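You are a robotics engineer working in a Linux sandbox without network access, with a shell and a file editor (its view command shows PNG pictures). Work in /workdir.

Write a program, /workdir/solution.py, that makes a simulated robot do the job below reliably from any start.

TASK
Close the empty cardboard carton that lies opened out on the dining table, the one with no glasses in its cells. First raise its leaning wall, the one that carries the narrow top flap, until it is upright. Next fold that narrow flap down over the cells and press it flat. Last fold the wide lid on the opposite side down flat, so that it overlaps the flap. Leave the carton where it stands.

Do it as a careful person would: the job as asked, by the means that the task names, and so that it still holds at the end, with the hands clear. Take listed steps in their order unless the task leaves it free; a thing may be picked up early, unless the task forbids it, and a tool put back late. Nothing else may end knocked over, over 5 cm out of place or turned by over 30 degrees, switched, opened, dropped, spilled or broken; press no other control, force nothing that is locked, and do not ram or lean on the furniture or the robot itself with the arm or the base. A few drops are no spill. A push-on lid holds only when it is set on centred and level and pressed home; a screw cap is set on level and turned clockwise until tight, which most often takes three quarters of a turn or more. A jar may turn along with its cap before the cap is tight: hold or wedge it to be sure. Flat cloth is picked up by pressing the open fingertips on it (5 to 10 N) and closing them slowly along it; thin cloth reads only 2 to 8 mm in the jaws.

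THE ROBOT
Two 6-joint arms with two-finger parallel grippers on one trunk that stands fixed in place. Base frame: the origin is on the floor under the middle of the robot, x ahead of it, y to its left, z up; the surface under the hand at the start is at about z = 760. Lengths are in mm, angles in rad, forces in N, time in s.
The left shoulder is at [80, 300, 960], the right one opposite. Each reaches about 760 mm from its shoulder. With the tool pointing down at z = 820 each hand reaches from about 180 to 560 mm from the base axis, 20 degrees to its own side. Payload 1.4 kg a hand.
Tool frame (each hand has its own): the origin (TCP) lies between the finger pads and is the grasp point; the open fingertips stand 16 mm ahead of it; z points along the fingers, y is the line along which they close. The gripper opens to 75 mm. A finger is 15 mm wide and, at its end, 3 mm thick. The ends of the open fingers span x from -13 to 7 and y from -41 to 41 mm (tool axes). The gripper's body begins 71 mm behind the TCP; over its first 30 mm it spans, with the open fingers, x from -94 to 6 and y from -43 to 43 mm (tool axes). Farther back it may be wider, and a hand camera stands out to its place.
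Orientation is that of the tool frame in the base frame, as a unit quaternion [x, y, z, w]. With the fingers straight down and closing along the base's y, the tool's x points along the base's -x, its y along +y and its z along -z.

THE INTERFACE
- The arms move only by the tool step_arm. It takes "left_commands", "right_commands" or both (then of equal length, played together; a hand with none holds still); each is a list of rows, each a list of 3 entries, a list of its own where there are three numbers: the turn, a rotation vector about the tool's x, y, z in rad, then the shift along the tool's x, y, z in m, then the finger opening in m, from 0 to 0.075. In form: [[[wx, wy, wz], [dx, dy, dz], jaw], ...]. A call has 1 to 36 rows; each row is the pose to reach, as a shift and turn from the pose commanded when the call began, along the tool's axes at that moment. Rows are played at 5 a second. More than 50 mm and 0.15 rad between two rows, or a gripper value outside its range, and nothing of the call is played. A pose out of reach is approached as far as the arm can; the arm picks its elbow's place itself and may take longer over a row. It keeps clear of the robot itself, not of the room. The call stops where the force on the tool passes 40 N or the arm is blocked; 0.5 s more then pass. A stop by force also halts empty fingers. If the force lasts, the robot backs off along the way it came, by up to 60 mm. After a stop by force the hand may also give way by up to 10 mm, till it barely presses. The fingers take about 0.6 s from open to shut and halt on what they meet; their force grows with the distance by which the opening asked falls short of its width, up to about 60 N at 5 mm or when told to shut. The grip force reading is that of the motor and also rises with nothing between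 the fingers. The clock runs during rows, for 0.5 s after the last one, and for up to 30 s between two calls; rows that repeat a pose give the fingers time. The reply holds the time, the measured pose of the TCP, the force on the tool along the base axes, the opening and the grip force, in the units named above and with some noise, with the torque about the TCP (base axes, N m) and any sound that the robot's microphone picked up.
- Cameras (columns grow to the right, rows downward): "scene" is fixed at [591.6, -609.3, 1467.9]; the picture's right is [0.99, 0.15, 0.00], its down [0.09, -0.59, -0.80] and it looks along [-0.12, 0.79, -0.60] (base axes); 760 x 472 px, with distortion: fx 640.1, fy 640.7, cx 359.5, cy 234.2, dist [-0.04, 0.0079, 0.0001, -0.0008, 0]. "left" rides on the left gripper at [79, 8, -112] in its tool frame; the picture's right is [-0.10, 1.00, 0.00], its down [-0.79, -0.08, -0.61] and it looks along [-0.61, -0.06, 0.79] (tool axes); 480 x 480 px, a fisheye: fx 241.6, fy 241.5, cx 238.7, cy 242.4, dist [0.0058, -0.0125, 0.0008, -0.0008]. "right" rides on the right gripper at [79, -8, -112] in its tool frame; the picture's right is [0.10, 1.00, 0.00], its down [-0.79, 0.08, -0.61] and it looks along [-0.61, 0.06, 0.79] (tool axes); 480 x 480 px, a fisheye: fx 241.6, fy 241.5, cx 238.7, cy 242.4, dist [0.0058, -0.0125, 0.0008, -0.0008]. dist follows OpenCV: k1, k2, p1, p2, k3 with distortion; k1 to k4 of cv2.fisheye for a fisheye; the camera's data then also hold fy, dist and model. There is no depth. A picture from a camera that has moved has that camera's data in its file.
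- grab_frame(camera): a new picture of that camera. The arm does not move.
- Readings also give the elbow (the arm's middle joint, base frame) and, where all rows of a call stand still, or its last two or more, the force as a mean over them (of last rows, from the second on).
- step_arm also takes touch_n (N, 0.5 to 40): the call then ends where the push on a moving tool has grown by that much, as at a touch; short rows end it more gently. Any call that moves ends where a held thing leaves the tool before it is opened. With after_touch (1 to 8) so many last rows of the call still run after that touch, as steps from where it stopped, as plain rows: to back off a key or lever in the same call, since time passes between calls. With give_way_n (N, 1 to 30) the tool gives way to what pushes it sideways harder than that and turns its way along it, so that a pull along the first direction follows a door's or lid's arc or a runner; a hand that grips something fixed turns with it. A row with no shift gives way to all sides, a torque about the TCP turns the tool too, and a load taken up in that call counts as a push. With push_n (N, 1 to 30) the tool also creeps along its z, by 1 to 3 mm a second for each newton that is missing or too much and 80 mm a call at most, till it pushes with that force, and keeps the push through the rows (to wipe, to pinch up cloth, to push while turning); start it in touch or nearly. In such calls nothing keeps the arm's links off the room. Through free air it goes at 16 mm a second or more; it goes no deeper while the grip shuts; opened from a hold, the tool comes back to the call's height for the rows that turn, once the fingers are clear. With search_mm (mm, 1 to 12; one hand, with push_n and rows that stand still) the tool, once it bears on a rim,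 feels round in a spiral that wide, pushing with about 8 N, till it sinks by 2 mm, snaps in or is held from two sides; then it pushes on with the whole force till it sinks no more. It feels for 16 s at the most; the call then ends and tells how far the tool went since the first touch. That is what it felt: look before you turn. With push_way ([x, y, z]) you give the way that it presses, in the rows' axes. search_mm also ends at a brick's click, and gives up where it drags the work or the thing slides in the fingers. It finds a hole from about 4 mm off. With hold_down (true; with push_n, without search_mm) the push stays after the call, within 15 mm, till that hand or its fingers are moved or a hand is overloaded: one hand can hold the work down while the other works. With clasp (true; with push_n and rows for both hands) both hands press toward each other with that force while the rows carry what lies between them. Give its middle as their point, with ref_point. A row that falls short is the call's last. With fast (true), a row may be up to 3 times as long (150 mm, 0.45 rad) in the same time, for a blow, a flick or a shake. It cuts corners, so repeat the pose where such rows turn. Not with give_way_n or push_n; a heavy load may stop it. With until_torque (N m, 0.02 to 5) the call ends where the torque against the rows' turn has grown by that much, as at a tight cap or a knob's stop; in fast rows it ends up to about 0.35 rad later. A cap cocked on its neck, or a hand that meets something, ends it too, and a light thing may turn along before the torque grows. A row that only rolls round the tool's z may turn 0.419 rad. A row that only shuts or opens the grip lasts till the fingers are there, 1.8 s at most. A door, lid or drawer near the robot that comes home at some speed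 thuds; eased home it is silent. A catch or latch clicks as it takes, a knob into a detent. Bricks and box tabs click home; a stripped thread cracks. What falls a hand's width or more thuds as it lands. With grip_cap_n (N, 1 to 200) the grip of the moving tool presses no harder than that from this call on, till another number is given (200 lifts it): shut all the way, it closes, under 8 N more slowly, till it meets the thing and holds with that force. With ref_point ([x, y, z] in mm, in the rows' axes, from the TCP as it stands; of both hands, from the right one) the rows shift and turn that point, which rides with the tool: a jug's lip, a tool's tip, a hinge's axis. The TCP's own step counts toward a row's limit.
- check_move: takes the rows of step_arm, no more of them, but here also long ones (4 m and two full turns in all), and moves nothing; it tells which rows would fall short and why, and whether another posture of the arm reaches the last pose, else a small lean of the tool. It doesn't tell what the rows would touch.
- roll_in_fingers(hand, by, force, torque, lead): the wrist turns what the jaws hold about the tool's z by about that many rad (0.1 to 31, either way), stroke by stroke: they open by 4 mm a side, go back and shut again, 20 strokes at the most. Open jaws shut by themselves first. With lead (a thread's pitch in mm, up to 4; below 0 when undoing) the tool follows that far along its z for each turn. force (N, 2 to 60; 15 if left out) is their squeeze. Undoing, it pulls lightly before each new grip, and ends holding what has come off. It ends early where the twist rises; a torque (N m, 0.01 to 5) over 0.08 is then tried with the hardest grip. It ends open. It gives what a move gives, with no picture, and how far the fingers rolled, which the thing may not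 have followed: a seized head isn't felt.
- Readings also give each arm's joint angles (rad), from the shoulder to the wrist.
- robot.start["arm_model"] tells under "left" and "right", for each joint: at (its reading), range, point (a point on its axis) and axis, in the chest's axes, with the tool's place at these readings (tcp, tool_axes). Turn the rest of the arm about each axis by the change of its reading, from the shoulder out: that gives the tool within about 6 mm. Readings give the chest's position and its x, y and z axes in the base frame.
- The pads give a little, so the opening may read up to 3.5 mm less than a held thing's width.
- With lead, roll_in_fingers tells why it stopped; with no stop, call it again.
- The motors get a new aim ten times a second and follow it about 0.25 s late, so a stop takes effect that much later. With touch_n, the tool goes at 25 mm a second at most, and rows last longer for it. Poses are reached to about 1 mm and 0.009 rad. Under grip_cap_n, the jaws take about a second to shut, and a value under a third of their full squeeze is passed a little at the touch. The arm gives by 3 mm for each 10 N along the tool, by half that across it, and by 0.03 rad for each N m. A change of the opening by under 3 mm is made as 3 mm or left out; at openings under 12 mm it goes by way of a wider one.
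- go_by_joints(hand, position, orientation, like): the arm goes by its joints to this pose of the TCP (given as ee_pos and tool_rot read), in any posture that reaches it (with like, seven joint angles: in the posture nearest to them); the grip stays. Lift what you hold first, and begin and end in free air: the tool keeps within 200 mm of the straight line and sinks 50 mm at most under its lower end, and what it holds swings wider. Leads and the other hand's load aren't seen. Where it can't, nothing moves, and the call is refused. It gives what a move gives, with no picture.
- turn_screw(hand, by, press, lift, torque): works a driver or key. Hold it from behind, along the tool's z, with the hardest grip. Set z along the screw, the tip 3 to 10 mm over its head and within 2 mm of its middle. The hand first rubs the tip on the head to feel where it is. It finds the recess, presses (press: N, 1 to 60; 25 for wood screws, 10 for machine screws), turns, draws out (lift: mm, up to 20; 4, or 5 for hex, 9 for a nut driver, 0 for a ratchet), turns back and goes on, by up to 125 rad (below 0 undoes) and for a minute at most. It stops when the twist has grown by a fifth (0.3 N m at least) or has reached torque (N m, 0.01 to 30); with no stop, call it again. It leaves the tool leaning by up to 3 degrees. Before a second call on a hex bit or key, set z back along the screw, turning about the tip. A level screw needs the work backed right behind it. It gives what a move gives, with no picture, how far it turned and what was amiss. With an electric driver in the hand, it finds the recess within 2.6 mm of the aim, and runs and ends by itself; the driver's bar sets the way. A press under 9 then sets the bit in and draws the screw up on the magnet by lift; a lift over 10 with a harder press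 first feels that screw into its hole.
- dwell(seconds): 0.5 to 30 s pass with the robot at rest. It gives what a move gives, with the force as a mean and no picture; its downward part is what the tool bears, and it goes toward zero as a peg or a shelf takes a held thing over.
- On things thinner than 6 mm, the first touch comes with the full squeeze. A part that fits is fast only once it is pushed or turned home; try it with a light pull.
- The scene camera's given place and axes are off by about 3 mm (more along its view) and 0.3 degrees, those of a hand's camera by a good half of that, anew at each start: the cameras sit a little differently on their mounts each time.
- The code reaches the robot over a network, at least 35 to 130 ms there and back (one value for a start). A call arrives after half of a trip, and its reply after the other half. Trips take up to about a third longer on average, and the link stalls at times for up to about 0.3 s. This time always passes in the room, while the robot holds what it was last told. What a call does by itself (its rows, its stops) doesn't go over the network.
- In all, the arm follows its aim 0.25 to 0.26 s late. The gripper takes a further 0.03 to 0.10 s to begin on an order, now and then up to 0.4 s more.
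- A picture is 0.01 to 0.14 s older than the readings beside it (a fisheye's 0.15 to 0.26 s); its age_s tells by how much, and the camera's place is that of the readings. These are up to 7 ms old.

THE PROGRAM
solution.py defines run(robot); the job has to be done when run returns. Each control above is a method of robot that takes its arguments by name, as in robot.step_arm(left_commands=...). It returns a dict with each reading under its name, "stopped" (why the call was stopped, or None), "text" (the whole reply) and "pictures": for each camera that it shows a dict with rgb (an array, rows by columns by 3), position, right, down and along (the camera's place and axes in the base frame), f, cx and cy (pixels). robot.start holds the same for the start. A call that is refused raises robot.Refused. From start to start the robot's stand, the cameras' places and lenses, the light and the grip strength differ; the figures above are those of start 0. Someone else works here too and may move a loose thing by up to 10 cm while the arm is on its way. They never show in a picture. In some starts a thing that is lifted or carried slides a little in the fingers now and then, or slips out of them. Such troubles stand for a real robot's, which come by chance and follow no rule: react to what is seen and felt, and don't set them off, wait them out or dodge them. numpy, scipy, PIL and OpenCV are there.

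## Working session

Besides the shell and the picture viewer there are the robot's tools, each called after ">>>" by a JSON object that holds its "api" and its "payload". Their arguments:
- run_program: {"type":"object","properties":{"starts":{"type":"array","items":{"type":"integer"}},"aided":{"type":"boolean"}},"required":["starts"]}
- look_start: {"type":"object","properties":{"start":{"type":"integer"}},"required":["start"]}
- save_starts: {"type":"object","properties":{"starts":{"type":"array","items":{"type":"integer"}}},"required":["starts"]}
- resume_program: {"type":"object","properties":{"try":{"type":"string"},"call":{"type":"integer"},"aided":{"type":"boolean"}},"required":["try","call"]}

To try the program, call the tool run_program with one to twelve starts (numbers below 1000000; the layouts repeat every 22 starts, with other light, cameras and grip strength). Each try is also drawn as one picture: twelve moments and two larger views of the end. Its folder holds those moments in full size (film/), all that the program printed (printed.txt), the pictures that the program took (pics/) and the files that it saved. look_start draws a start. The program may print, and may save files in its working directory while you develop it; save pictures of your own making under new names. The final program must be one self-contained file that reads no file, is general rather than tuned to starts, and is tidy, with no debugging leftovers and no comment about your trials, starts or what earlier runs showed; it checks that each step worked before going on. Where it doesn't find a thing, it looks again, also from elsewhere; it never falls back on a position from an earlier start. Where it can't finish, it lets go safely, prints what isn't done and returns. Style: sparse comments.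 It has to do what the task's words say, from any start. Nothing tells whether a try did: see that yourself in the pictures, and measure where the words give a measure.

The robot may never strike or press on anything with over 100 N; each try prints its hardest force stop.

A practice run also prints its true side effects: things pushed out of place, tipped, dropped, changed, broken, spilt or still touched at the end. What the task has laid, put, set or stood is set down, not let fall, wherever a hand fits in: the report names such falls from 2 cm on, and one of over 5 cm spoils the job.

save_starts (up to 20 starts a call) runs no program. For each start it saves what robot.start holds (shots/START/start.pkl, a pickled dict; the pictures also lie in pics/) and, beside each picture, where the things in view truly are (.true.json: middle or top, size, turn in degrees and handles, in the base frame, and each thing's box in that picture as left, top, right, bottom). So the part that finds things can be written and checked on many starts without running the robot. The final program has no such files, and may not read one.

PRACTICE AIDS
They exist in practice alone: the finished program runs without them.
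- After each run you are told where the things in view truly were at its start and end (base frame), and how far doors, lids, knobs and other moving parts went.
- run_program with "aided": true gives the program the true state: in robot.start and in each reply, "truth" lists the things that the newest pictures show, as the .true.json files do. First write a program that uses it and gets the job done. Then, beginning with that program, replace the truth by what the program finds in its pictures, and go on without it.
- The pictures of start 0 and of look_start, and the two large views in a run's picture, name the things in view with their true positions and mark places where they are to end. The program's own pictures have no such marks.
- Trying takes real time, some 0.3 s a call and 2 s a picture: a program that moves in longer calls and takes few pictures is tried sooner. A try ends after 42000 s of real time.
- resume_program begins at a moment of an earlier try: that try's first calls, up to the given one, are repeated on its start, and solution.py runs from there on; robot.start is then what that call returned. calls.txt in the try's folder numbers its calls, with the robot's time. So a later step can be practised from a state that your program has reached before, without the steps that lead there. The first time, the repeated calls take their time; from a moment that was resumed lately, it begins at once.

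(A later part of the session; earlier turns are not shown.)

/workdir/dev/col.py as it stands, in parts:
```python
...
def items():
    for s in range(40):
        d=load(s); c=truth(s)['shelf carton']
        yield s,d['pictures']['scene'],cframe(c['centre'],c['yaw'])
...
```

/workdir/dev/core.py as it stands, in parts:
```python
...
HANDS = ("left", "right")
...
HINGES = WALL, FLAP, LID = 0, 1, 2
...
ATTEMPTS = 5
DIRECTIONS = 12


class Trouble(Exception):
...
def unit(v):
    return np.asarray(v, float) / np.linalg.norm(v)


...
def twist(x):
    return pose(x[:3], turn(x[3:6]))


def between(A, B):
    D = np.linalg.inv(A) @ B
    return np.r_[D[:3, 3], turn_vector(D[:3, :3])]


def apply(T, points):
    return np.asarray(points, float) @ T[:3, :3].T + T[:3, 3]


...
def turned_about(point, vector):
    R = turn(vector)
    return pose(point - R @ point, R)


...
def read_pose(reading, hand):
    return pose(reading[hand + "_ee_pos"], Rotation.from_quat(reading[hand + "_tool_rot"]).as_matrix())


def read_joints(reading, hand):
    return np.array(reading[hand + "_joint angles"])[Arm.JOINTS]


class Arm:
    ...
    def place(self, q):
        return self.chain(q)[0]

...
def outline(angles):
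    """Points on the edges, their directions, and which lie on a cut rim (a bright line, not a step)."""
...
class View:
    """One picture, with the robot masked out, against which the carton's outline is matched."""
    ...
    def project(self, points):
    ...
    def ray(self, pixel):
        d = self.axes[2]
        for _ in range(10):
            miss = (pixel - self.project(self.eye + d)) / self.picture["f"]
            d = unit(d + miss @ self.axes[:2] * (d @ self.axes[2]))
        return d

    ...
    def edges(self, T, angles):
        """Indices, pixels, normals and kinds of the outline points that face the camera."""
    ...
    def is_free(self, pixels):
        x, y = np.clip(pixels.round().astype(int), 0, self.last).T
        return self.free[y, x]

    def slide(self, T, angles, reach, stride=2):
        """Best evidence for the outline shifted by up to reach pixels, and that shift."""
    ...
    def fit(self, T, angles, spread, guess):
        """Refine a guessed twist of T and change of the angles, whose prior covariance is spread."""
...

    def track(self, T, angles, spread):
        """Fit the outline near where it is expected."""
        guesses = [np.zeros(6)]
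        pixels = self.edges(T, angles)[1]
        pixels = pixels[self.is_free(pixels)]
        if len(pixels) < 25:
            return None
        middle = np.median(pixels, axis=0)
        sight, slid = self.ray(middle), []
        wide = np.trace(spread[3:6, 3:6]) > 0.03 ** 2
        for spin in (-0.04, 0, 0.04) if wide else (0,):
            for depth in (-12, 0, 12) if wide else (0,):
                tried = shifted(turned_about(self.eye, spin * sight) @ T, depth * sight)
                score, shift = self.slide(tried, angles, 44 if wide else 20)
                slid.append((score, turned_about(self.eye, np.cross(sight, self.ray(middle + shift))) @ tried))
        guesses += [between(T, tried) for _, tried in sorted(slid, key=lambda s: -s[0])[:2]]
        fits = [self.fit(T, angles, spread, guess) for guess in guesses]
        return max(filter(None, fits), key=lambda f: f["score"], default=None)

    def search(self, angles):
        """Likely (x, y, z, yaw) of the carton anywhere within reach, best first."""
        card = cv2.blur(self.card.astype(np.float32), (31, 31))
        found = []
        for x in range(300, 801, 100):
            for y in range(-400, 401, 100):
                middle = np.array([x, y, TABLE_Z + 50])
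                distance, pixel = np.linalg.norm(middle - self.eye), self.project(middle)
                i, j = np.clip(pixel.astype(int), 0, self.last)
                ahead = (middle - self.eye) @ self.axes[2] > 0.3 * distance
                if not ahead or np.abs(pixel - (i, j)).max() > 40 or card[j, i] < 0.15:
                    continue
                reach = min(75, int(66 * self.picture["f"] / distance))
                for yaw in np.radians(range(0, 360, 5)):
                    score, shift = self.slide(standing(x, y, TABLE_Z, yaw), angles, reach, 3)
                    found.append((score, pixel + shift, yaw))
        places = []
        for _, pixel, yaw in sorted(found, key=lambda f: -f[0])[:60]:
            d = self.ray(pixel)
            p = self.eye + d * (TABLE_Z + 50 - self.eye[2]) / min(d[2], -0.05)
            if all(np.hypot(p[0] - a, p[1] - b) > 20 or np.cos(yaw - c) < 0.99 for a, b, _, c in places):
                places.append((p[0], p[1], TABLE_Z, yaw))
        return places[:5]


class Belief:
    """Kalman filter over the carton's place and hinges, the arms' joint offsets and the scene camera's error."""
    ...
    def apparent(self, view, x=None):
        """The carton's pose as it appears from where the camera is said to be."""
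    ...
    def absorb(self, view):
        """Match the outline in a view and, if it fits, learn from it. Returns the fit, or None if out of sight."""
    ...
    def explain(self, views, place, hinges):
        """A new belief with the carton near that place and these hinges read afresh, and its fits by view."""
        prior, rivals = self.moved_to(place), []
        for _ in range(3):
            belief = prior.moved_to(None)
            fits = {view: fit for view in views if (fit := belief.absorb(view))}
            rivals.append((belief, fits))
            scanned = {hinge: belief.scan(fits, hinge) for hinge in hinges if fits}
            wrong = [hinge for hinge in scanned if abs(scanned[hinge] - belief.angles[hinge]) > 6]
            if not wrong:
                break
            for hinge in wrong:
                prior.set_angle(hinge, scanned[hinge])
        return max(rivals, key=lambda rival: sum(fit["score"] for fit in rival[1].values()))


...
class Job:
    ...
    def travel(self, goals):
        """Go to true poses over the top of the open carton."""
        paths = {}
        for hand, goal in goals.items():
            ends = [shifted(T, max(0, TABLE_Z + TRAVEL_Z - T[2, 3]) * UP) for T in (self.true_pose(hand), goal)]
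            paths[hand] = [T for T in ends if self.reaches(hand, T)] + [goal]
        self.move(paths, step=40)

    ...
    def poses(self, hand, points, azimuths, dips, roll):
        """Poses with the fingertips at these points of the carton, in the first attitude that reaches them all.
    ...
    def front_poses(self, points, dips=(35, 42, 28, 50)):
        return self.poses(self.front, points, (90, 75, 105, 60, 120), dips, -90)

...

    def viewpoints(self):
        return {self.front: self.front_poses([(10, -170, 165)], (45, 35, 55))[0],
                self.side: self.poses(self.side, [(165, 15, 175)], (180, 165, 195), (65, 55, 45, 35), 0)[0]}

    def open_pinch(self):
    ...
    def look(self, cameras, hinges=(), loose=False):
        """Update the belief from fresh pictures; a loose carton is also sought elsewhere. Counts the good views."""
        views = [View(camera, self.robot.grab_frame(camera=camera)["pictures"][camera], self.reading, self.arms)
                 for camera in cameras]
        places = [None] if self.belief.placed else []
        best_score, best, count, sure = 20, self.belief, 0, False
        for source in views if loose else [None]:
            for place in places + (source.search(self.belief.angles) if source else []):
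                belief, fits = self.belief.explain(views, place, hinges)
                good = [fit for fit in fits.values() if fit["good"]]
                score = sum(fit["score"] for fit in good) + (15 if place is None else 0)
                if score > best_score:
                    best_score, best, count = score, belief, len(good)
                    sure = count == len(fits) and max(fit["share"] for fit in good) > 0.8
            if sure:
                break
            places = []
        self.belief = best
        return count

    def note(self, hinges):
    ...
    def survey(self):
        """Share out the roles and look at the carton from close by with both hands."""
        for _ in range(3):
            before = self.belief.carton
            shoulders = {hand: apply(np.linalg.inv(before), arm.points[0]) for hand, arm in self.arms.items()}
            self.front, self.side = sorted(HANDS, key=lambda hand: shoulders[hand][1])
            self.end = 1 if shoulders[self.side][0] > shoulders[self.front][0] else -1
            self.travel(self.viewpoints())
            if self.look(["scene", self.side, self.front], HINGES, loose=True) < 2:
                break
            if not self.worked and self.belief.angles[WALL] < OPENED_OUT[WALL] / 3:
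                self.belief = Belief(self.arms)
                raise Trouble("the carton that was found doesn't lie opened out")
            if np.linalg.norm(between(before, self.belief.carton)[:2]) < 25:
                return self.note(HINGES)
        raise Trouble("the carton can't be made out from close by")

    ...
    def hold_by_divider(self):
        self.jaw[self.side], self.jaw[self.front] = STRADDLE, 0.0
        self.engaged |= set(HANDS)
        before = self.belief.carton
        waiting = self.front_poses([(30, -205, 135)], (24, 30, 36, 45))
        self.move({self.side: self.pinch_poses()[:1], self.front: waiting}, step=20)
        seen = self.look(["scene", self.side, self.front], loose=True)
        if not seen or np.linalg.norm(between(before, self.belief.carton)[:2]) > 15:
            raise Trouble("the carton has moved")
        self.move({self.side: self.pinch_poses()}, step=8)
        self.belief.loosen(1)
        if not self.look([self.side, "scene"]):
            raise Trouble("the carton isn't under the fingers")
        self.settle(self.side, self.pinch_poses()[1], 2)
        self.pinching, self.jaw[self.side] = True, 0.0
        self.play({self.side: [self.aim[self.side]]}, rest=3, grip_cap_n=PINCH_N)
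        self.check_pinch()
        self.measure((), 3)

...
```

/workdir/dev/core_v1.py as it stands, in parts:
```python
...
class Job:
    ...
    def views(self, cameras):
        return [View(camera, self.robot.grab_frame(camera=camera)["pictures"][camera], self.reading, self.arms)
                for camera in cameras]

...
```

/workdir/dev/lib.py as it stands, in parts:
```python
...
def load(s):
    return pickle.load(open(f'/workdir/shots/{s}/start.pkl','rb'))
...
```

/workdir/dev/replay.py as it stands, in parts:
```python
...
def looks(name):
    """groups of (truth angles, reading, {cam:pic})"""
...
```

View /workdir/dev/t104.png

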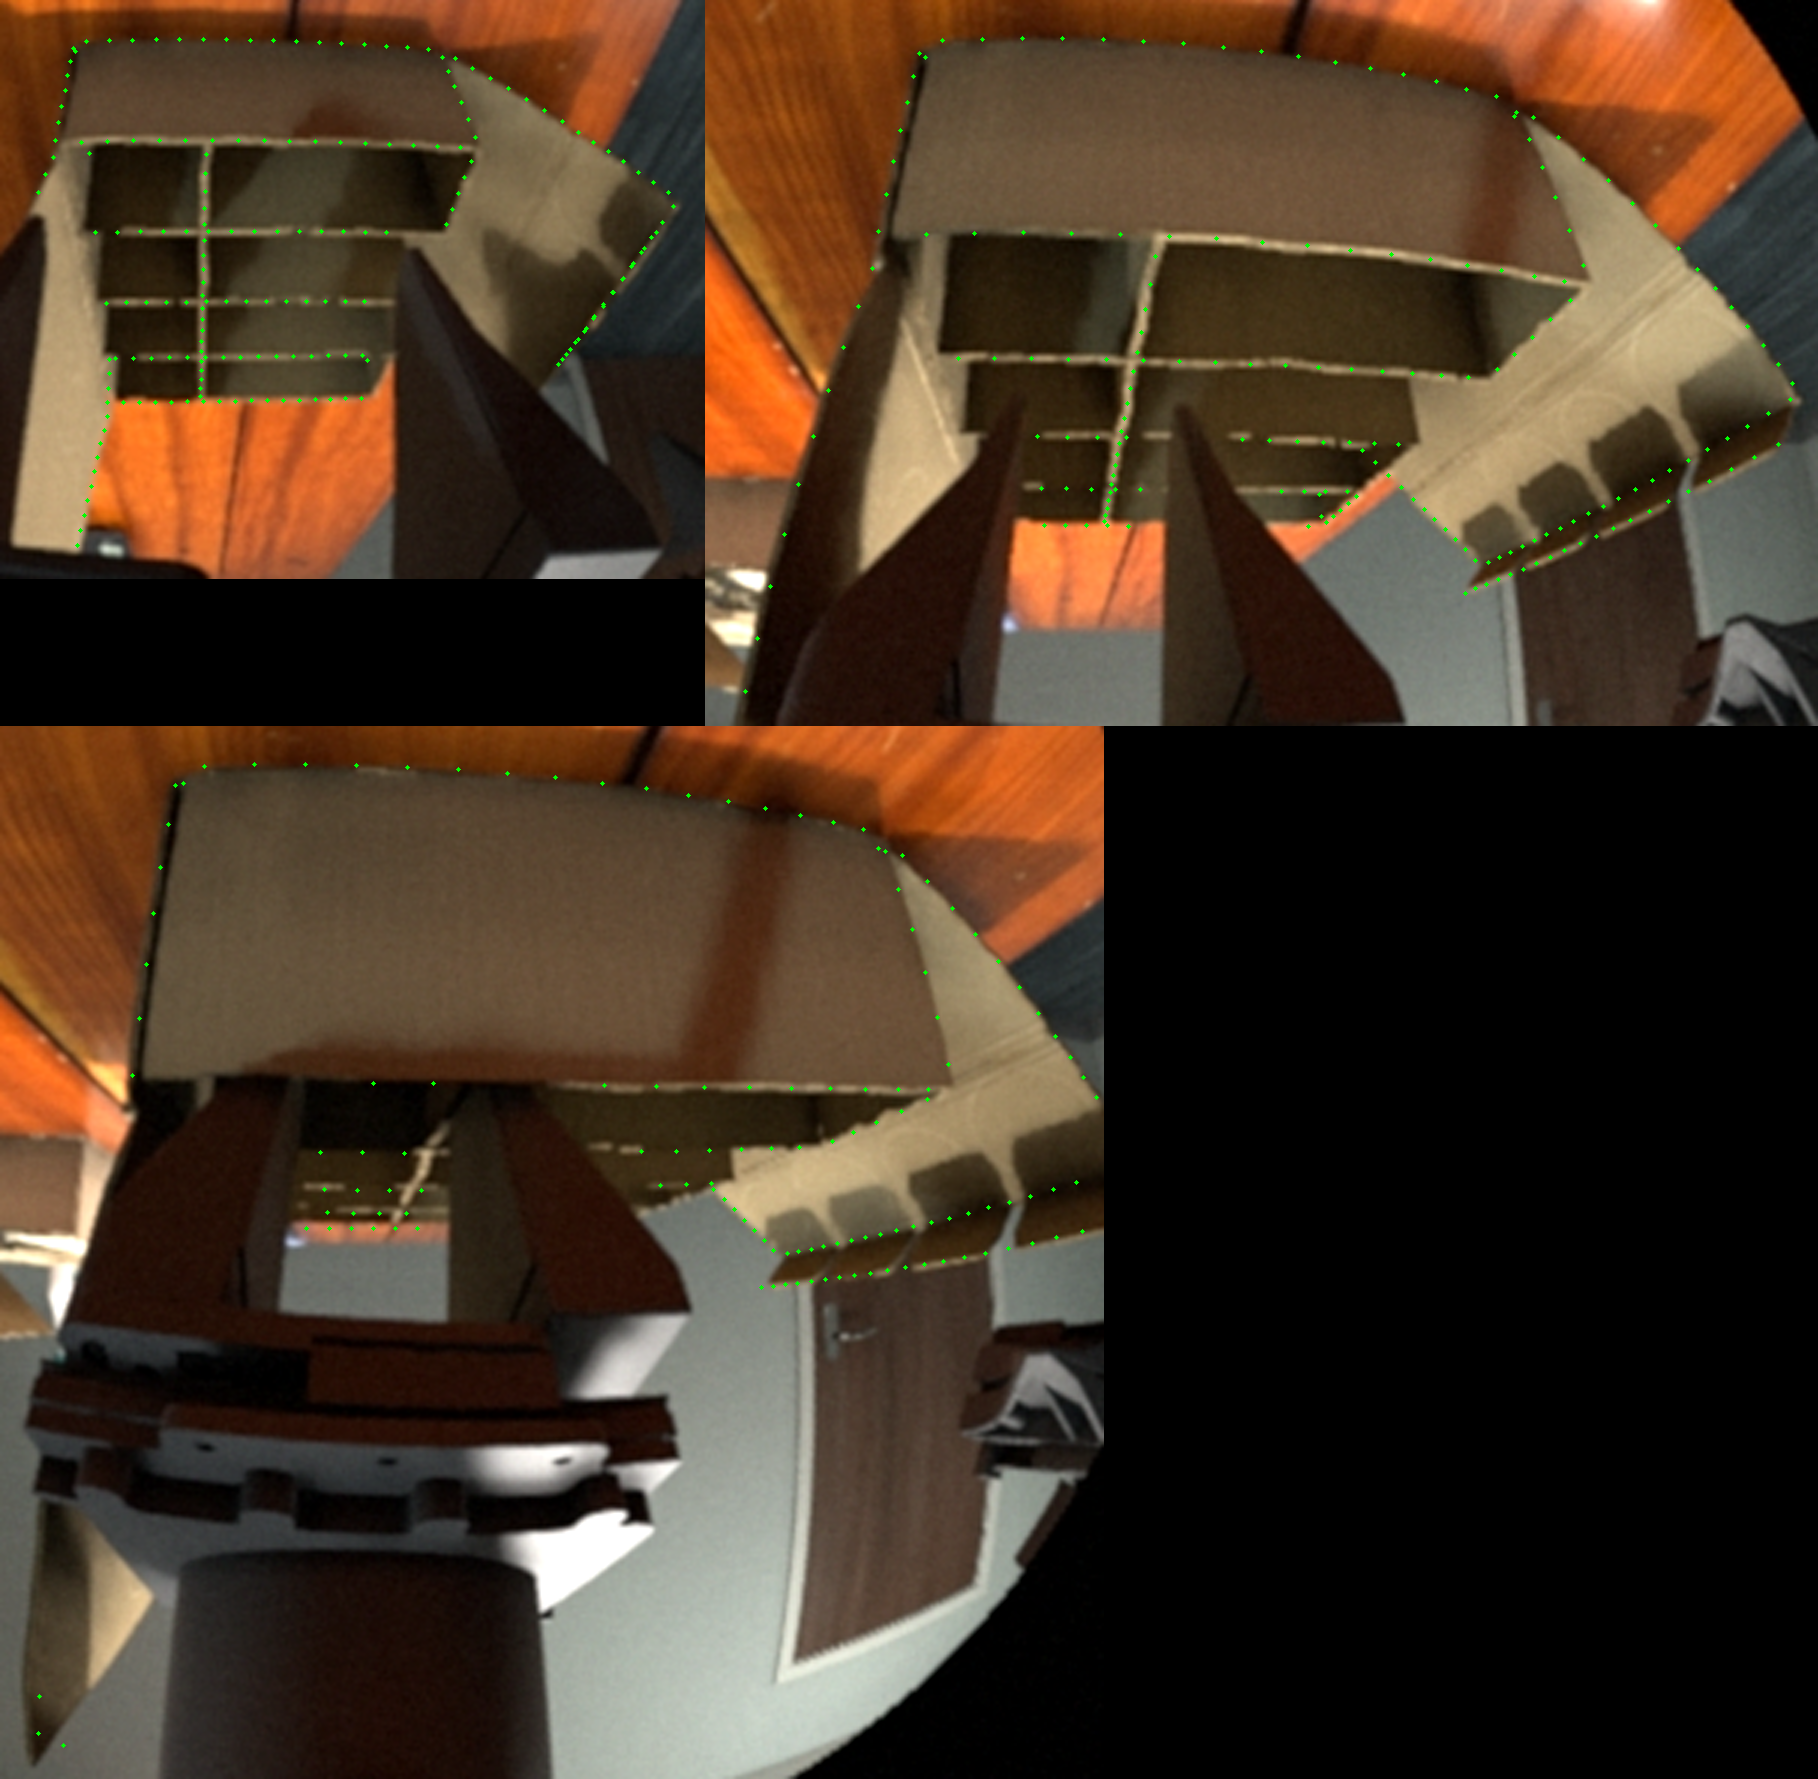

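```bash
cd /workdir/dev; cat > gold.py <<'E'
import sys,glob,os,numpy as np,cv2,core,wrap,replay,time,pickle
from core import *
from multiprocessing import Pool
def brute(v,Tp,f,rng,n=150):
    spread=np.diag(np.square([25,25,25,.08,.08,.08,.3,.3,.3])); root=np.linalg.cholesky(spread[:6,:6])
    ang=np.array([45.2,90,100.]); best=v.fit(Tp,ang,spread,f['x'][:6])
    for i in range(n):
        x=best['x'][:6]+root@rng.normal(size=6)*rng.choice([0.2,0.5,1])
        TT=Tp@twist(x); mid=apply(Tp@twist(best['x']),[0,0,50]); mid2=apply(TT,[0,0,50])
        TT=turned_about(v.eye,np.cross(unit(mid2-v.eye),unit(mid-v.eye)))@TT
        g=v.fit(Tp,ang,spread,between(Tp,TT))
        if g and g['score']>best['score']: best=g
    return Tp@twist(best['x']),best['share']
def job(name):
    start,L=replay.looks(name); arms={h:core.Arm(start,h) for h in HANDS}; rng=np.random.default_rng(0)
    c=wrap.tr(start)['shelf carton']; C=[*c['centre'][:2],760,np.radians(c['yaw'])]
    T,reading,pics=next(l for l in L if len(l[2])==3); out=[]
    for cam in HANDS:
        b=Belief(arms); b.x[:4]=C; b.placed=True
        v=View(cam,pics[cam],reading,arms); Tp=b.apparent(v); f=b.absorb(v)
        if not f: continue
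        G,share=brute(v,Tp,f,rng)
        from scipy.optimize import least_squares
        def res(e):
            x=b.x.copy(); x[:4]=C; x[b.ERRORS[cam]]=e; return np.r_[between(G,b.apparent(v,x))*[1,1,1,200,200,200],e*2]
        e=least_squares(res,np.zeros(6)).x
        print(name,cam,'%.2f %.2f'%(f['share'],share),np.degrees(e),flush=True)
        if share>0.8: out.append(dict(name=name,cam=cam,start={k:v for k,v in start.items() if k!='pictures'},pic=pics[cam],reading={k:v for k,v in reading.items() if k!='pictures'},C=C,G=G,e=e,share=share))
    return out
if __name__=='__main__':
    names=[os.path.basename(f)[:-4] for f in sorted(glob.glob('rec/*.pkl')) if '1000_63' not in f]
    with Pool(2) as p: R=sum(p.map(job,names),[])
    pickle.dump(R,open('gold.pkl','wb')); print(len(R), np.degrees(np.sqrt(np.mean([r['e']**2 for r in R],0))))
E
OMP_NUM_THREADS=1 python gold.py
```

```text
1045_128 left 0.88 0.89 [ 0.4  0.6 -0.1  2.   3.   1.1]
175_597 left 0.91 0.90 [ 0.8 -2.8  3.  -2.6  1.6  0.4]
1045_128 right 0.95 0.94 [ 0.5 -3.  -0.3 -0.3 -1.6 -1.2]
175_597 right 0.92 0.91 [ 0.8  1.8 -3.6  3.5  3.3 -1.9]
133_-368 left 0.90 0.91 [-0.7 -1.9  1.9 -1.7 -2.7 -2.8]
198_457 left 0.92 0.91 [-1.6  2.4 -2.   2.4 -1.   3.7]
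198_457 right 0.87 0.91 [-1.9  6.3 -8.8  9.9 -1.   0.5]
133_-368 right 0.92 0.92 [ 0.7 -3.4  1.5 -1.4  1.  -3. ]
781_-566 left 0.92 0.89 [-0.6  0.9 -0.4  0.8  0.9  0. ]
591_-609 left 0.88 0.90 [-0.8 -0.2  0.1  0.5 -0.7 -0.1]
781_-566 right 0.93 0.95 [ 0.6 -4.2  2.7 -2.9  0.1 -2.4]
591_-609 right 0.95 0.94 [ 0.4 -1.2  0.6 -0.7  1.5  0.8]
750_-370 left 0.86 0.87 [-1.4  2.1 -1.6  2.2 -2.5 -4.9]
877_-457 left 0.92 0.92 [-0.2 -0.6  0.6 -0.6  0.9  1.4]
750_-370 right 0.88 0.89 [-2.   3.6 -4.9  6.  -1.8  2.2]
877_-457 right 0.95 0.95 [ 1.4 -2.9  1.7 -1.4  1.7 -0.9]
900_108 left 0.88 0.89 [-0.   0.9 -0.7  1.3  0.  -2.1]
884_307 left 0.93 0.92 [-0.6  1.3 -1.1  1.9 -0.4 -2.1]
900_108 right 0.91 0.93 [ 0.1 -4.7  4.8 -3.6 -0.1  3.4]
884_307 right 0.92 0.91 [ 0.2 -2.2  0.9 -0.3  0.6  0.7]
912_302 left 0.92 0.93 [-1.  -1.2  1.3 -1.2 -2.5 -2.3]
893_-481 left 0.92 0.92 [-0.   0.2 -0.8  1.1  0.8 -2.1]
893_-481 right 0.89 0.91 [-0.2  0.6 -2.   1.9  0.9  4.2]
912_302 right 0.93 0.91 [ 0.3  1.9 -2.8  2.1  2.3  0.7]
926_93 left 0.92 0.92 [ 0.4 -0.3  0.3 -0.8  1.3 -1.8]
998_-52 left 0.93 0.93 [ 0.1 -0.9  1.   0.   0.4  0.5]
926_93 right 0.93 0.94 [-0.4  3.4 -4.5  5.9  1.1  0.8]
998_-52 right 0.94 0.92 [ 0.6 -1.6  0.4 -0.1  1.4  1.6]
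971_327 left 0.92 0.89 [-1.2  0.3 -0.1  0.3 -1.6 -0.3]
971_327 right 0.88 0.87 [-2.1  2.9 -5.1  6.3 -2.  -1.1]
30 [0.9 2.5 2.8 3.1 1.6 2.1]
```

```bash
cd /workdir/dev; cat > bench.py <<'E'
import sys,pickle,numpy as np,time,importlib
from multiprocessing import Pool
core=importlib.import_module(sys.argv[1]); scale=float(sys.argv[2]); N=int(sys.argv[3])
np.set_printoptions(precision=1,suppress=True,linewidth=200)
R=pickle.load(open('gold.pkl','rb'))
def job(i):
    r=R[i]; rng=np.random.default_rng(i); arms={h:core.Arm(r['start'],h) for h in core.HANDS}; cam=r['cam']
    v=core.View(cam,r['pic'],r['reading'],arms); out=[]; got={}
    tr=v.track
    def track(T,a,s): got['T']=T; return tr(T,a,s)
    v.track=track
    tip=core.apply(np.linalg.inv(r['G']),core.read_pose(r['reading'],cam)[:3,3])
    for k in range(N):
        b=core.Belief(arms); b.x[:4]=r['C']; b.placed=True
        s=b.ERRORS[cam]; b.x[s]=r['e']+scale*np.sqrt(np.diag(b.P))[s]*rng.normal(size=6)
        b.x[:2]+=rng.normal(size=2)*6; b.x[3]+=rng.normal()*0.01
        t=time.process_time(); f=b.absorb(v); t=time.process_time()-t
        if not f: out.append((0,0,99,99,t,0)); continue
        d=core.between(r['G'],got['T']@core.twist(f['x']))
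        out.append((f['good'],f['share'],np.linalg.norm(d[:3]),np.degrees(np.linalg.norm(d[3:])),t,f['surprise']))
    return out
if __name__=='__main__':
    with Pool(2) as p: O=np.array(p.map(job,range(len(R))),float)
    A=O.reshape(-1,6); ok=(A[:,2]<4)&(A[:,3]<1.5)
    print(sys.argv[1:],'n',len(A),'right %.3f'%(ok&(A[:,0]>0)).mean(),'wrong but accepted %.3f'%(~ok&(A[:,0]>0)).mean(),'rejected %.3f'%(A[:,0]==0).mean(),'time %.2f'%A[:,4].mean())
    print(' wrong accepted (share,mm,deg,t,sur):',[tuple(np.round(a[1:],2).tolist()) for a in A[~ok&(A[:,0]>0)][:8]])
    print(' by view',(((O[...,2]<4)&(O[...,3]<1.5)&(O[...,0]>0)).mean(1)*100).astype(int))
E
python - <<'E'
import pickle,numpy as np,core
np.set_printoptions(precision=1,suppress=True,linewidth=200)
R=pickle.load(open('/workdir/dev/gold.pkl','rb')); D=[]
for r in R:
    arms={h:core.Arm(r['start'],h) for h in core.HANDS}; a=arms[r['cam']]; q=core.read_joints(r['reading'],r['cam'])
    d=core.between(a.place(q),a.place(q+r['e'])); D.append([np.linalg.norm(d[:3]),np.degrees(np.linalg.norm(d[3:]))])
print(np.array(D).T)
rng=np.random.default_rng(0); D=[]
for i in range(2000):
    d=core.between(a.place(q),a.place(q+np.radians([1,1.5,2,2.5,2.5,2.5])*rng.normal(size=6))); D.append([np.linalg.norm(d[:3]),np.degrees(np.linalg.norm(d[3:]))])
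print(np.percentile(D,[50,90,99],axis=0))
E
export OMP_NUM_THREADS=1; python bench.py core_v3 0.7 10;  python bench.py core_v3 1.0 10
```

```text
[[10.4 17.4  9.3 13.6  7.2  6.8 11.2 13.1  4.4  6.6 10.2  9.1  9.4 14.1  4.1 12.9  7.3  9.1  3.2  4.8  6.2 15.1  7.4  5.   1.2  6.7  5.  11.   4.2 10.6]
 [ 3.9  4.6  4.1  5.3  2.6  4.2  6.3  7.8  0.6  1.8  3.8  6.5  2.   5.7  1.8  3.7  2.2  1.6  2.1  4.6  2.   4.5  3.2  2.5  2.6  5.2  1.1  4.2  0.6  1.8]]
[[20.1  4.5]
 [35.4  7.3]
 [51.2 10.3]]
['core_v3', '0.7', '10'] n 300 right 1.000 wrong but accepted 0.000 rejected 0.000 time 0.15
 wrong accepted (share,mm,deg,t,sur): []
 by view [100 100 100 100 100 100 100 100 100 100 100 100 100 100 100 100 100 100 100 100 100 100 100 100 100 100 100 100 100 100]
['core_v3', '1.0', '10'] n 300 right 0.970 wrong but accepted 0.023 rejected 0.007 time 0.15
 wrong accepted (share,mm,deg,t,sur): [(0.63, 12.65, 1.35, 0.16, 11.11), (0.87, 4.41, 1.02, 0.15, 3.11), (0.88, 4.06, 0.92, 0.15, 2.4), (0.95, 4.5, 0.53, 0.15, 1.86), (0.89, 4.33, 0.78, 0.14, 1.26), (0.83, 4.93, 1.23, 0.16, 6.38), (0.88, 5.59, 1.17, 0.16, 3.12)]
 by view [ 70  90  90 100  90 100 100 100 100 100 100 100 100 100  90 100  90  90 100 100 100 100 100 100 100 100 100 100 100 100]
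```

```bash
cd /workdir/dev; python - <<'E'
s=open('core.py').read()
a=s.index('    def track(self, T, angles, spread):'); b=s.index('    def search(self, angles):')
new='''    def track(self, T, angles, spread):
        """Fit the outline near where it is expected, with fresh guesses around the best fit while that is poor."""
        index, pixels, _, _ = self.edges(T, angles)
        index = index[self.is_free(pixels)]
        if len(index) < 25:
            return None
        middle = outline(angles)[0][index].mean(0)
        reach = 44 if np.trace(spread[3:6, 3:6]) > 0.03 ** 2 else 20
        best, centre = self.fit(T, angles, spread, np.zeros(6)), T
        for draws in SCATTER @ np.linalg.cholesky(spread[:6, :6]).T:
            sight, pixel = unit(apply(centre, middle) - self.eye), self.project(apply(centre, middle))
            slid = []
            for draw in draws:
                tried = centre @ twist(draw)
                tried = turned_about(self.eye, np.cross(unit(apply(tried, middle) - self.eye), sight)) @ tried
                slid.append((*self.slide(tried, angles, reach), tried))
            guesses = [between(T, turned_about(self.eye, np.cross(sight, self.ray(pixel + shift))) @ tried)
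                       for _, shift, tried in sorted(slid, key=lambda s: -s[0])[:3]]
            fits = [best] + [self.fit(T, angles, spread, guess) for guess in guesses]
            last, best = best, max(filter(None, fits), key=lambda f: f["score"], default=None)
            if not best or best["share"] > 0.86 or centre is not T and best["score"] < last["score"] + 1:
                break
            centre, reach = T @ twist(best["x"]), 12
        return best

'''
s=s[:a]+new+s[b:]
s=s.replace('DIRECTIONS = 12\n','DIRECTIONS = 12\nSCATTER = 0.8 * np.random.default_rng(0).normal(size=(5, 40, 6))\n')
open('core.py','w').write(s)
E
export OMP_NUM_THREADS=1; python bench.py core 1.0 10;  python bench.py core_v3 1.6 10; python bench.py core 1.6 10
```

```text
['core', '1.0', '10'] n 300 right 0.970 wrong but accepted 0.020 rejected 0.010 time 0.33
 wrong accepted (share,mm,deg,t,sur): [(0.87, 4.43, 1.02, 0.3, 3.11), (0.88, 4.03, 0.92, 0.3, 2.4), (0.95, 4.43, 0.52, 0.32, 1.86), (0.89, 4.32, 0.77, 0.34, 1.26), (0.9, 4.49, 1.06, 0.31, 4.96), (0.88, 5.55, 1.17, 0.31, 3.14)]
 by view [ 80  90  90 100  90 100 100 100 100 100 100 100 100 100  90 100  90  90 100  90 100 100 100 100 100 100 100 100 100 100]
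['core_v3', '1.6', '10'] n 300 right 0.683 wrong but accepted 0.130 rejected 0.187 time 0.15
 wrong accepted (share,mm,deg,t,sur): [(0.87, 5.28, 1.13, 0.14, 5.69), (0.85, 7.22, 1.6, 0.14, 7.21), (0.88, 6.01, 1.41, 0.14, 4.39), (0.95, 5.6, 0.66, 0.15, 4.27), (0.96, 4.39, 0.53, 0.15, 1.38), (0.7, 17.07, 1.3, 0.15, 11.84), (0.9, 4.55, 1.23, 0.16, 8.17), (0.85, 6.08, 1.27, 0.16, 2.5)]
 by view [ 50  60  40  80  60  90 100  90  50  90  80  90  50  80  50  80  60  80  80  70  60  90  40  50  70  90  50  50  80  40]
['core', '1.6', '10'] n 300 right 0.750 wrong but accepted 0.130 rejected 0.120 time 0.40
 wrong accepted (share,mm,deg,t,sur): [(0.87, 5.29, 1.13, 0.31, 5.69), (0.85, 7.07, 1.66, 0.58, 12.39), (0.85, 7.24, 1.61, 0.58, 7.21), (0.88, 6.13, 1.41, 0.3, 4.36), (0.96, 5.56, 0.67, 0.32, 4.28), (0.96, 4.34, 0.52, 0.32, 1.38), (0.9, 4.57, 1.24, 0.32, 8.15), (0.85, 6.01, 1.27, 0.48, 2.52)]
 by view [ 50  70  50  90  70  90  90 100  60 100  80  90  70  90  60  90  90  80  70  80  70  90  40  60  70  90  70  40  90  60]
```

```bash
cd /workdir/dev; python - <<'E'
s=open('bench.py').read()
s=s.replace("s=b.ERRORS[cam]; b.x[s]=r['e']+scale*np.sqrt(np.diag(b.P))[s]*rng.normal(size=6)",
"""s=b.ERRORS[cam]; arm=arms[cam]; q=v.joints+r['e']
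        while True:
            e=scale*np.sqrt(np.diag(b.P))[s]*rng.normal(size=6); d=core.between(arm.place(q),arm.place(q+e))
            if np.linalg.norm(d[:3])<28 and np.degrees(np.linalg.norm(d[3:]))>4*scale: break
        b.x[s]=r['e']+e""")
s=s.replace("out.append((f['good'],f['share'],","out.append((f['good'],f['share']-r['share'],").replace("(0,0,99,99,t,0)","(0,-1,99,99,t,0)")
s=s.replace("ok=(A[:,2]<4)&(A[:,3]<1.5)","ok=(A[:,1]>-0.08)&(A[:,3]<2.2)").replace("(O[...,2]<4)&(O[...,3]<1.5)","(O[...,1]>-0.08)&(O[...,3]<2.2)")
s+="    print(' rejected',[tuple(np.round(a[1:],2).tolist()) for a in A[A[:,0]==0][:8]])\n"
open('bench.py','w').write(s)
E
export OMP_NUM_THREADS=1; python bench.py core_v3 1.5 10; python bench.py core 1.5 10; python bench.py core 2 10
```

```text
['core_v3', '1.5', '10'] n 300 right 0.933 wrong but accepted 0.040 rejected 0.027 time 0.15
 wrong accepted (share,mm,deg,t,sur): [(-0.07, 4.77, 2.22, 0.14, 13.41), (-0.1, 0.35, 0.29, 0.15, 16.23), (-0.06, 4.04, 2.2, 0.15, 12.71), (-0.14, 4.54, 1.55, 0.15, 6.41), (-0.08, 2.16, 0.72, 0.15, 18.78), (-0.1, 6.7, 2.26, 0.15, 9.94), (-0.1, 1.21, 1.6, 0.15, 4.65), (-0.1, 2.09, 0.52, 0.16, 12.34)]
 by view [100  90  90 100  90 100 100 100  90  90 100 100  70  90  90 100  90  90  90 100  90 100  90  80 100 100  80  90 100 100]
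 rejected [(-0.66, 30.91, 8.16, 0.15, 2.4), (-0.51, 11.2, 6.06, 0.15, 3.66), (-0.57, 23.57, 6.65, 0.15, 2.92), (-0.59, 17.85, 9.25, 0.16, 7.77), (-0.44, 15.28, 5.76, 0.14, 4.76), (-0.32, 12.25, 4.29, 0.14, 5.05), (-0.29, 6.93, 4.01, 0.18, 12.26), (-0.33, 59.44, 5.26, 0.15, 3.83)]
['core', '1.5', '10'] n 300 right 0.987 wrong but accepted 0.013 rejected 0.000 time 0.33
 wrong accepted (share,mm,deg,t,sur): [(-0.07, 4.71, 2.21, 0.31, 13.43), (-0.06, 4.08, 2.2, 0.48, 12.69), (-0.1, 6.7, 2.26, 0.47, 9.94), (-0.09, 3.83, 2.73, 0.49, 20.62)]
 by view [100  90 100 100  90 100 100 100 100 100 100 100  90 100 100 100 100  90 100 100 100 100 100 100 100 100 100 100 100 100]
 rejected []
['core', '2', '10'] n 300 right 0.880 wrong but accepted 0.113 rejected 0.007 time 0.38
 wrong accepted (share,mm,deg,t,sur): [(-0.07, 3.1, 2.4, 0.46, 8.24), (-0.07, 6.32, 3.09, 0.59, 13.1), (-0.11, 6.33, 2.05, 0.64, 24.06), (-0.06, 2.14, 2.43, 0.51, 16.41), (-0.19, 3.56, 3.88, 0.45, 5.84), (-0.1, 2.28, 3.4, 0.45, 13.61), (-0.17, 5.56, 3.22, 0.49, 9.37), (-0.09, 5.89, 1.44, 0.5, 5.55)]
 by view [ 80 100  90 100  70  90  60  90  90 100  80  60 100 100  80  90  90  90  70 100  80 100  60  90 100  80 100 100 100 100]
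 rejected [(-0.26, 9.64, 3.67, 0.46, 8.02), (-0.57, 104.22, 13.81, 0.64, 11.89)]
```

```bash
cd /workdir/dev; python - <<'E'
s=open('core.py').read()
def rep(a,b):
    global s
    assert s.count(a)==1,a
    s=s.replace(a,b)
rep('''    def viewpoints(self):
        return {self.front: self.front_poses([(10, -170, 165)], (45, 35, 55))[0],
                self.side: self.poses(self.side, [(165, 15, 175)], (180, 165, 195), (65, 55, 45, 35), 0)[0]}
''','''    def viewpoints(self, aside=0):
        return {self.front: self.front_poses([(10 - aside, -170, 165)], (45, 35, 55))[0],
                self.side: self.poses(self.side, [(165, 15 + aside, 175)], (180, 165, 195), (65, 55, 45, 35), 0)[0]}
''')
rep('''        """Update the belief from fresh pictures; a loose carton is also sought elsewhere. Counts the good views."""
''','''        """Update the belief from fresh pictures, seeking a loose carton elsewhere too. Returns who saw it."""
''')
rep("best_score, best, count, sure = 20, self.belief, 0, False","best_score, best, seen, sure = 20, self.belief, set(), False")
rep('''                good = [fit for fit in fits.values() if fit["good"]]
                score = sum(fit["score"] for fit in good) + (15 if place is None else 0)
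                if score > best_score:
                    best_score, best, count = score, belief, len(good)
                    sure = count == len(fits) and max(fit["share"] for fit in good) > 0.8
''','''                good = {view.camera: fit for view, fit in fits.items() if fit["good"]}
                score = sum(fit["score"] for fit in good.values()) + (15 if place is None else 0)
                if score > best_score:
                    best_score, best, seen = score, belief, set(good)
                    sure = len(good) == len(fits) and max(fit["share"] for fit in good.values()) > 0.8
''')
rep("        self.belief = best\n        return count\n","        self.belief = best\n        return seen\n")
rep('''        for _ in range(3):
            before = self.belief.carton
            shoulders''','''        for aside in (0, -25, 25):
            before = self.belief.carton
            shoulders''')
rep('''            self.travel(self.viewpoints())
            if self.look(["scene", self.side, self.front], HINGES, loose=True) < 2:
                break
''','''            self.travel(self.viewpoints(aside))
            if not self.look(["scene", self.side, self.front], HINGES, loose=True) >= set(HANDS):
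                continue
''')
rep('''        if not seen or np.linalg.norm(between(before, self.belief.carton)[:2]) > 15:
            raise Trouble("the carton has moved")
''','''        if self.side not in seen or np.linalg.norm(between(before, self.belief.carton)[:2]) > 15:
            raise Trouble("the carton isn't where it was")
''')
open('core.py','w').write(s)
E
awk 'length>120' core.py; cat moved.py; cat > ../solution.py <<'E'
import sys; sys.path.insert(0,'/workdir/dev')
from wrap import run
E
```

```text
"""dev harness: drag the carton away with the robot, then run the program with a stale idea of its place"""
import sys; sys.path.insert(0,'/workdir/dev')
import numpy as np, core, wrap
from core import *
def main(r):
    rng=np.random.default_rng(int(abs(r.start['pictures']['scene']['position'][0])*10)+SEED)
    j=Job(r); home=dict(j.aim); j.find(); j.survey(); old=j.belief.x[:4].copy(); j.hold_by_divider()
    d=np.r_[heading(rng.uniform(0,360))*rng.uniform(75,100),0]; yaw=np.radians(rng.uniform(-15,15)); mode=int(rng.integers(2))
    c=j.belief.carton[:3,3]; A=j.aim[j.side]
    j.move({j.front:[shifted(j.true_pose(j.front),np.array([-30,60,80]))]})
    j.play({j.side:[shifted(turned_about(c,yaw*UP)@A,d)]},step=6)
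    j.open_pinch(); j.lift(j.side,70); j.withdraw()
    j.jaw={h:0.075 for h in HANDS}; j.play({h:[j.rest[h]] for h in HANDS},rest=4)
    msg=f'MOVED {d[:2]} {np.degrees(yaw):.0f} mode {mode} {wrap.state(j.reading)}'; wrap.log(msg); print(msg)
    init,find,survey=Job.__init__,Job.find,Job.survey
    def i(s,robot): init(s,robot); s.aim,s.reading=dict(j.aim),j.reading
    def f(s):
        Job.find=find; find(s)
        if mode==0: s.belief.x[[0,1,3]]=old[[0,1,3]]
    def v(s):
        Job.survey=survey; survey(s)
        if mode==1: s.belief.x[[0,1,3]]=old[[0,1,3]]; s.travel(s.viewpoints())
    Job.__init__,Job.find,Job.survey=i,f,v
    core.run(r)
SEED=0
def run(robot): wrap.run(robot,main)
```

>>> {"api": "run_program", "payload": {"starts": [104,102,110,111], "aided": true}}

```text
start 104: the program ran to its end; ended at 165 s after 70 calls; force stops 0; side effects: none; picture: runs/019_start104/film.png
truly, at the start (base frame, mm): shelf carton front wall middle [484.0, 53.0, 785.0], turned to 45.2 degrees (shut 0.0, open 90.0); shelf carton top flap middle [455.0, 83.0, 827.0], turned to 90.0 degrees (shut 0.0, open 100.0); shelf carton lid middle [624.0, -87.0, 892.0], turned to 100.0 degrees (shut 0.0, open 100.0); round tray middle [552.0, -382.0, 772.0], turned -135.0 degrees; shelf carton slotted tuck middle [446.0, 91.0, 853.0], turned to 0.0 degrees (shut 0.0, open 80.0); shelf carton back wall middle [616.0, -79.0, 796.0], turned to 0.0 degrees (shut 0.0, open 90.0); shelf carton middle [559.0, -21.0, 793.0], turned -135.0 degrees; coaster middle [707.0, -566.0, 763.0], turned -135.0 degrees
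truly, at the end (base frame, mm): shelf carton front wall middle [504.0, 31.0, 795.0], turned to -0.0 degrees (shut 0.0, open 90.0); shelf carton top flap middle [523.0, 12.0, 828.0], turned to -0.0 degrees (shut 0.0, open 100.0); shelf carton lid middle [576.0, -39.0, 830.0], turned to -0.0 degrees (shut 0.0, open 100.0); round tray middle [552.0, -382.0, 772.0], turned -135.0 degrees; shelf carton back wall middle [621.0, -82.0, 796.0], turned to -0.0 degrees (shut 0.0, open 90.0); shelf carton middle [563.0, -26.0, 793.0], turned -134.0 degrees; coaster middle [707.0, -566.0, 763.0], turned -135.0 degrees
truly, parts that move: shelf carton front wall turns from 0 (shut) to 90 (open) degrees: 45.2 at the start, -0 to 45.5 on the way, -0 at the end; shelf carton top flap turns from 0 (shut) to 100 (open) degrees: 90 at the start, -0 to 90.1 on the way, -0 at the end; shelf carton lid turns from 0 (shut) to 100 (open) degrees: 100 at the start, -0 to 100.4 on the way, -0 at the end; shelf carton slotted tuck turns from 0 (shut) to 80 (open) degrees: 0 at the start, 0 to 0.1 on the way, 0.1 at the end; shelf carton back wall turns from 0 (shut) to 90 (open) degrees: 0 at the start, 0 to 0.4 on the way, -0 at the end; table carton front wall turns from 0 (shut) to 90 (open) degrees: -0 at the start, -0 to -0 on the way, -0 at the end; table carton top flap turns from 0 (shut) to 100 (open) degrees: -0 at the start, -0 to -0 on the way, -0 at the end; table carton slotted tuck turns from 0 (shut) to 80 (open) degrees: 0 at the start, 0 to 0 on the way, 0 at the end
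/workdir/dev/rec/198_457 cpu 60 []

start 102: the program ran to its end; ended at 151 s after 70 calls; force stops 0; side effects: none; picture: runs/019_start102/film.png
truly, at the start (base frame, mm): shelf carton front wall middle [484.0, 53.0, 785.0], turned to 45.2 degrees (shut 0.0, open 90.0); shelf carton top flap middle [455.0, 83.0, 827.0], turned to 90.0 degrees (shut 0.0, open 100.0); shelf carton lid middle [624.0, -87.0, 892.0], turned to 100.0 degrees (shut 0.0, open 100.0); round tray middle [552.0, -382.0, 772.0], turned -135.0 degrees; shelf carton slotted tuck middle [446.0, 91.0, 853.0], turned to 0.0 degrees (shut 0.0, open 80.0); shelf carton back wall middle [616.0, -79.0, 796.0], turned to 0.0 degrees (shut 0.0, open 90.0); shelf carton middle [559.0, -21.0, 793.0], turned -135.0 degrees; coaster middle [707.0, -566.0, 763.0], turned -135.0 degrees
truly, at the end (base frame, mm): shelf carton front wall middle [502.0, 36.0, 795.0], turned to -0.0 degrees (shut 0.0, open 90.0); shelf carton top flap middle [520.0, 17.0, 828.0], turned to -0.0 degrees (shut 0.0, open 100.0); shelf carton lid middle [572.0, -35.0, 830.0], turned to -0.0 degrees (shut 0.0, open 100.0); round tray middle [552.0, -382.0, 772.0], turned -135.0 degrees; shelf carton back wall middle [616.0, -80.0, 796.0], turned to -0.0 degrees (shut 0.0, open 90.0); shelf carton middle [559.0, -22.0, 793.0], turned -135.0 degrees; coaster middle [707.0, -566.0, 763.0], turned -135.0 degrees
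truly, parts that move: shelf carton front wall turns from 0 (shut) to 90 (open) degrees: 45.2 at the start, -0 to 45.5 on the way, -0 at the end; shelf carton top flap turns from 0 (shut) to 100 (open) degrees: 90 at the start, -0 to 90.1 on the way, -0 at the end; shelf carton lid turns from 0 (shut) to 100 (open) degrees: 100 at the start, -0 to 100.4 on the way, -0 at the end; shelf carton slotted tuck turns from 0 (shut) to 80 (open) degrees: 0 at the start, 0 to 0.1 on the way, 0.1 at the end; shelf carton back wall turns from 0 (shut) to 90 (open) degrees: 0 at the start, 0 to 0.3 on the way, -0 at the end; table carton front wall turns from 0 (shut) to 90 (open) degrees: -0 at the start, -0 to -0 on the way, -0 at the end; table carton top flap turns from 0 (shut) to 100 (open) degrees: -0 at the start, -0 to -0 on the way, -0 at the end
/workdir/dev/rec/821_-363 cpu 47 []

start 110: the program ran to its end; ended at 156 s after 71 calls; force stops 0; side effects: none; picture: runs/019_start110/film.png
truly, at the start (base frame, mm): shelf carton front wall middle [520.0, 88.0, 785.0], turned to 45.2 degrees (shut 0.0, open 90.0); shelf carton top flap middle [490.0, 118.0, 827.0], turned to 90.0 degrees (shut 0.0, open 100.0); shelf carton lid middle [659.0, -51.0, 892.0], turned to 100.0 degrees (shut 0.0, open 100.0); shelf carton slotted tuck middle [482.0, 126.0, 853.0], turned to 0.0 degrees (shut 0.0, open 80.0); round tray middle [587.0, -346.0, 772.0], turned -135.0 degrees; shelf carton middle [594.0, 14.0, 793.0], turned -135.0 degrees; shelf carton back wall middle [652.0, -43.0, 796.0], turned to 0.0 degrees (shut 0.0, open 90.0); coaster middle [742.0, -530.0, 763.0], turned -135.0 degrees; coaster middle [665.0, -636.0, 763.0], turned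 -115.0 degrees
truly, at the end (base frame, mm): shelf carton front wall middle [537.0, 71.0, 795.0], turned to -0.0 degrees (shut 0.0, open 90.0); shelf carton top flap middle [556.0, 52.0, 828.0], turned to -0.0 degrees (shut 0.0, open 100.0); shelf carton lid middle [608.0, -1.0, 830.0], turned to -0.0 degrees (shut 0.0, open 100.0); round tray middle [587.0, -346.0, 772.0], turned -135.0 degrees; shelf carton middle [594.0, 13.0, 793.0], turned -135.0 degrees; shelf carton back wall middle [652.0, -45.0, 796.0], turned to -0.0 degrees (shut 0.0, open 90.0)
truly, parts that move: shelf carton front wall turns from 0 (shut) to 90 (open) degrees: 45.2 at the start, -0 to 45.6 on the way, -0 at the end; shelf carton top flap turns from 0 (shut) to 100 (open) degrees: 90 at the start, -0 to 90.2 on the way, -0 at the end; shelf carton lid turns from 0 (shut) to 100 (open) degrees: 100 at the start, -0 to 100.5 on the way, -0 at the end; shelf carton slotted tuck turns from 0 (shut) to 80 (open) degrees: 0 at the start, 0 to 0.1 on the way, 0.1 at the end; shelf carton back wall turns from 0 (shut) to 90 (open) degrees: 0 at the start, 0 to 0.4 on the way, -0 at the end; table carton front wall turns from 0 (shut) to 90 (open) degrees: -0 at the start, -0 to -0 on the way, -0 at the end; table carton top flap turns from 0 (shut) to 100 (open) degrees: -0 at the start, -0 to -0 on the way, -0 at the end; table carton slotted tuck turns from 0 (shut) to 80 (open) degrees: 0 at the start, 0 to 0 on the way, 0 at the end
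/workdir/dev/rec/581_-535 cpu 48 []

start 111: the program ran to its end; ended at 141 s after 66 calls; force stops 0; side effects: none; picture: runs/019_start111/film.png
truly, at the start (base frame, mm): shelf carton front wall middle [449.0, 18.0, 785.0], turned to 45.2 degrees (shut 0.0, open 90.0); shelf carton top flap middle [419.0, 47.0, 827.0], turned to 90.0 degrees (shut 0.0, open 100.0); shelf carton lid middle [589.0, -122.0, 892.0], turned to 100.0 degrees (shut 0.0, open 100.0); round tray middle [516.0, -417.0, 772.0], turned -135.0 degrees; shelf carton slotted tuck middle [411.0, 56.0, 853.0], turned to 0.0 degrees (shut 0.0, open 80.0); shelf carton back wall middle [581.0, -114.0, 796.0], turned to 0.0 degrees (shut 0.0, open 90.0); shelf carton middle [523.0, -57.0, 793.0], turned -135.0 degrees; coaster middle [672.0, -601.0, 763.0], turned -135.0 degrees
truly, at the end (base frame, mm): shelf carton front wall middle [468.0, -2.0, 795.0], turned to -0.0 degrees (shut 0.0, open 90.0); shelf carton top flap middle [487.0, -21.0, 828.0], turned to -0.0 degrees (shut 0.0, open 100.0); shelf carton lid middle [539.0, -73.0, 830.0], turned to -0.0 degrees (shut 0.0, open 100.0); round tray middle [516.0, -417.0, 772.0], turned -135.0 degrees; shelf carton back wall middle [583.0, -117.0, 796.0], turned to -0.0 degrees (shut 0.0, open 90.0); shelf carton middle [525.0, -60.0, 793.0], turned -135.0 degrees
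truly, parts that move: shelf carton front wall turns from 0 (shut) to 90 (open) degrees: 45.2 at the start, -0 to 45.4 on the way, -0 at the end; shelf carton top flap turns from 0 (shut) to 100 (open) degrees: 90 at the start, -0 to 90.1 on the way, -0 at the end; shelf carton lid turns from 0 (shut) to 100 (open) degrees: 100 at the start, -0 to 100.4 on the way, -0 at the end; shelf carton slotted tuck turns from 0 (shut) to 80 (open) degrees: 0 at the start, 0 to 0.1 on the way, 0.1 at the end; shelf carton back wall turns from 0 (shut) to 90 (open) degrees: 0 at the start, 0 to 0.3 on the way, -0 at the end; table carton front wall turns from 0 (shut) to 90 (open) degrees: -0 at the start, -0 to -0 on the way, -0 at the end; table carton top flap turns from 0 (shut) to 100 (open) degrees: -0 at the start, -0 to -0 on the way, -0 at the end
/workdir/dev/rec/785_-494 cpu 44 []
```

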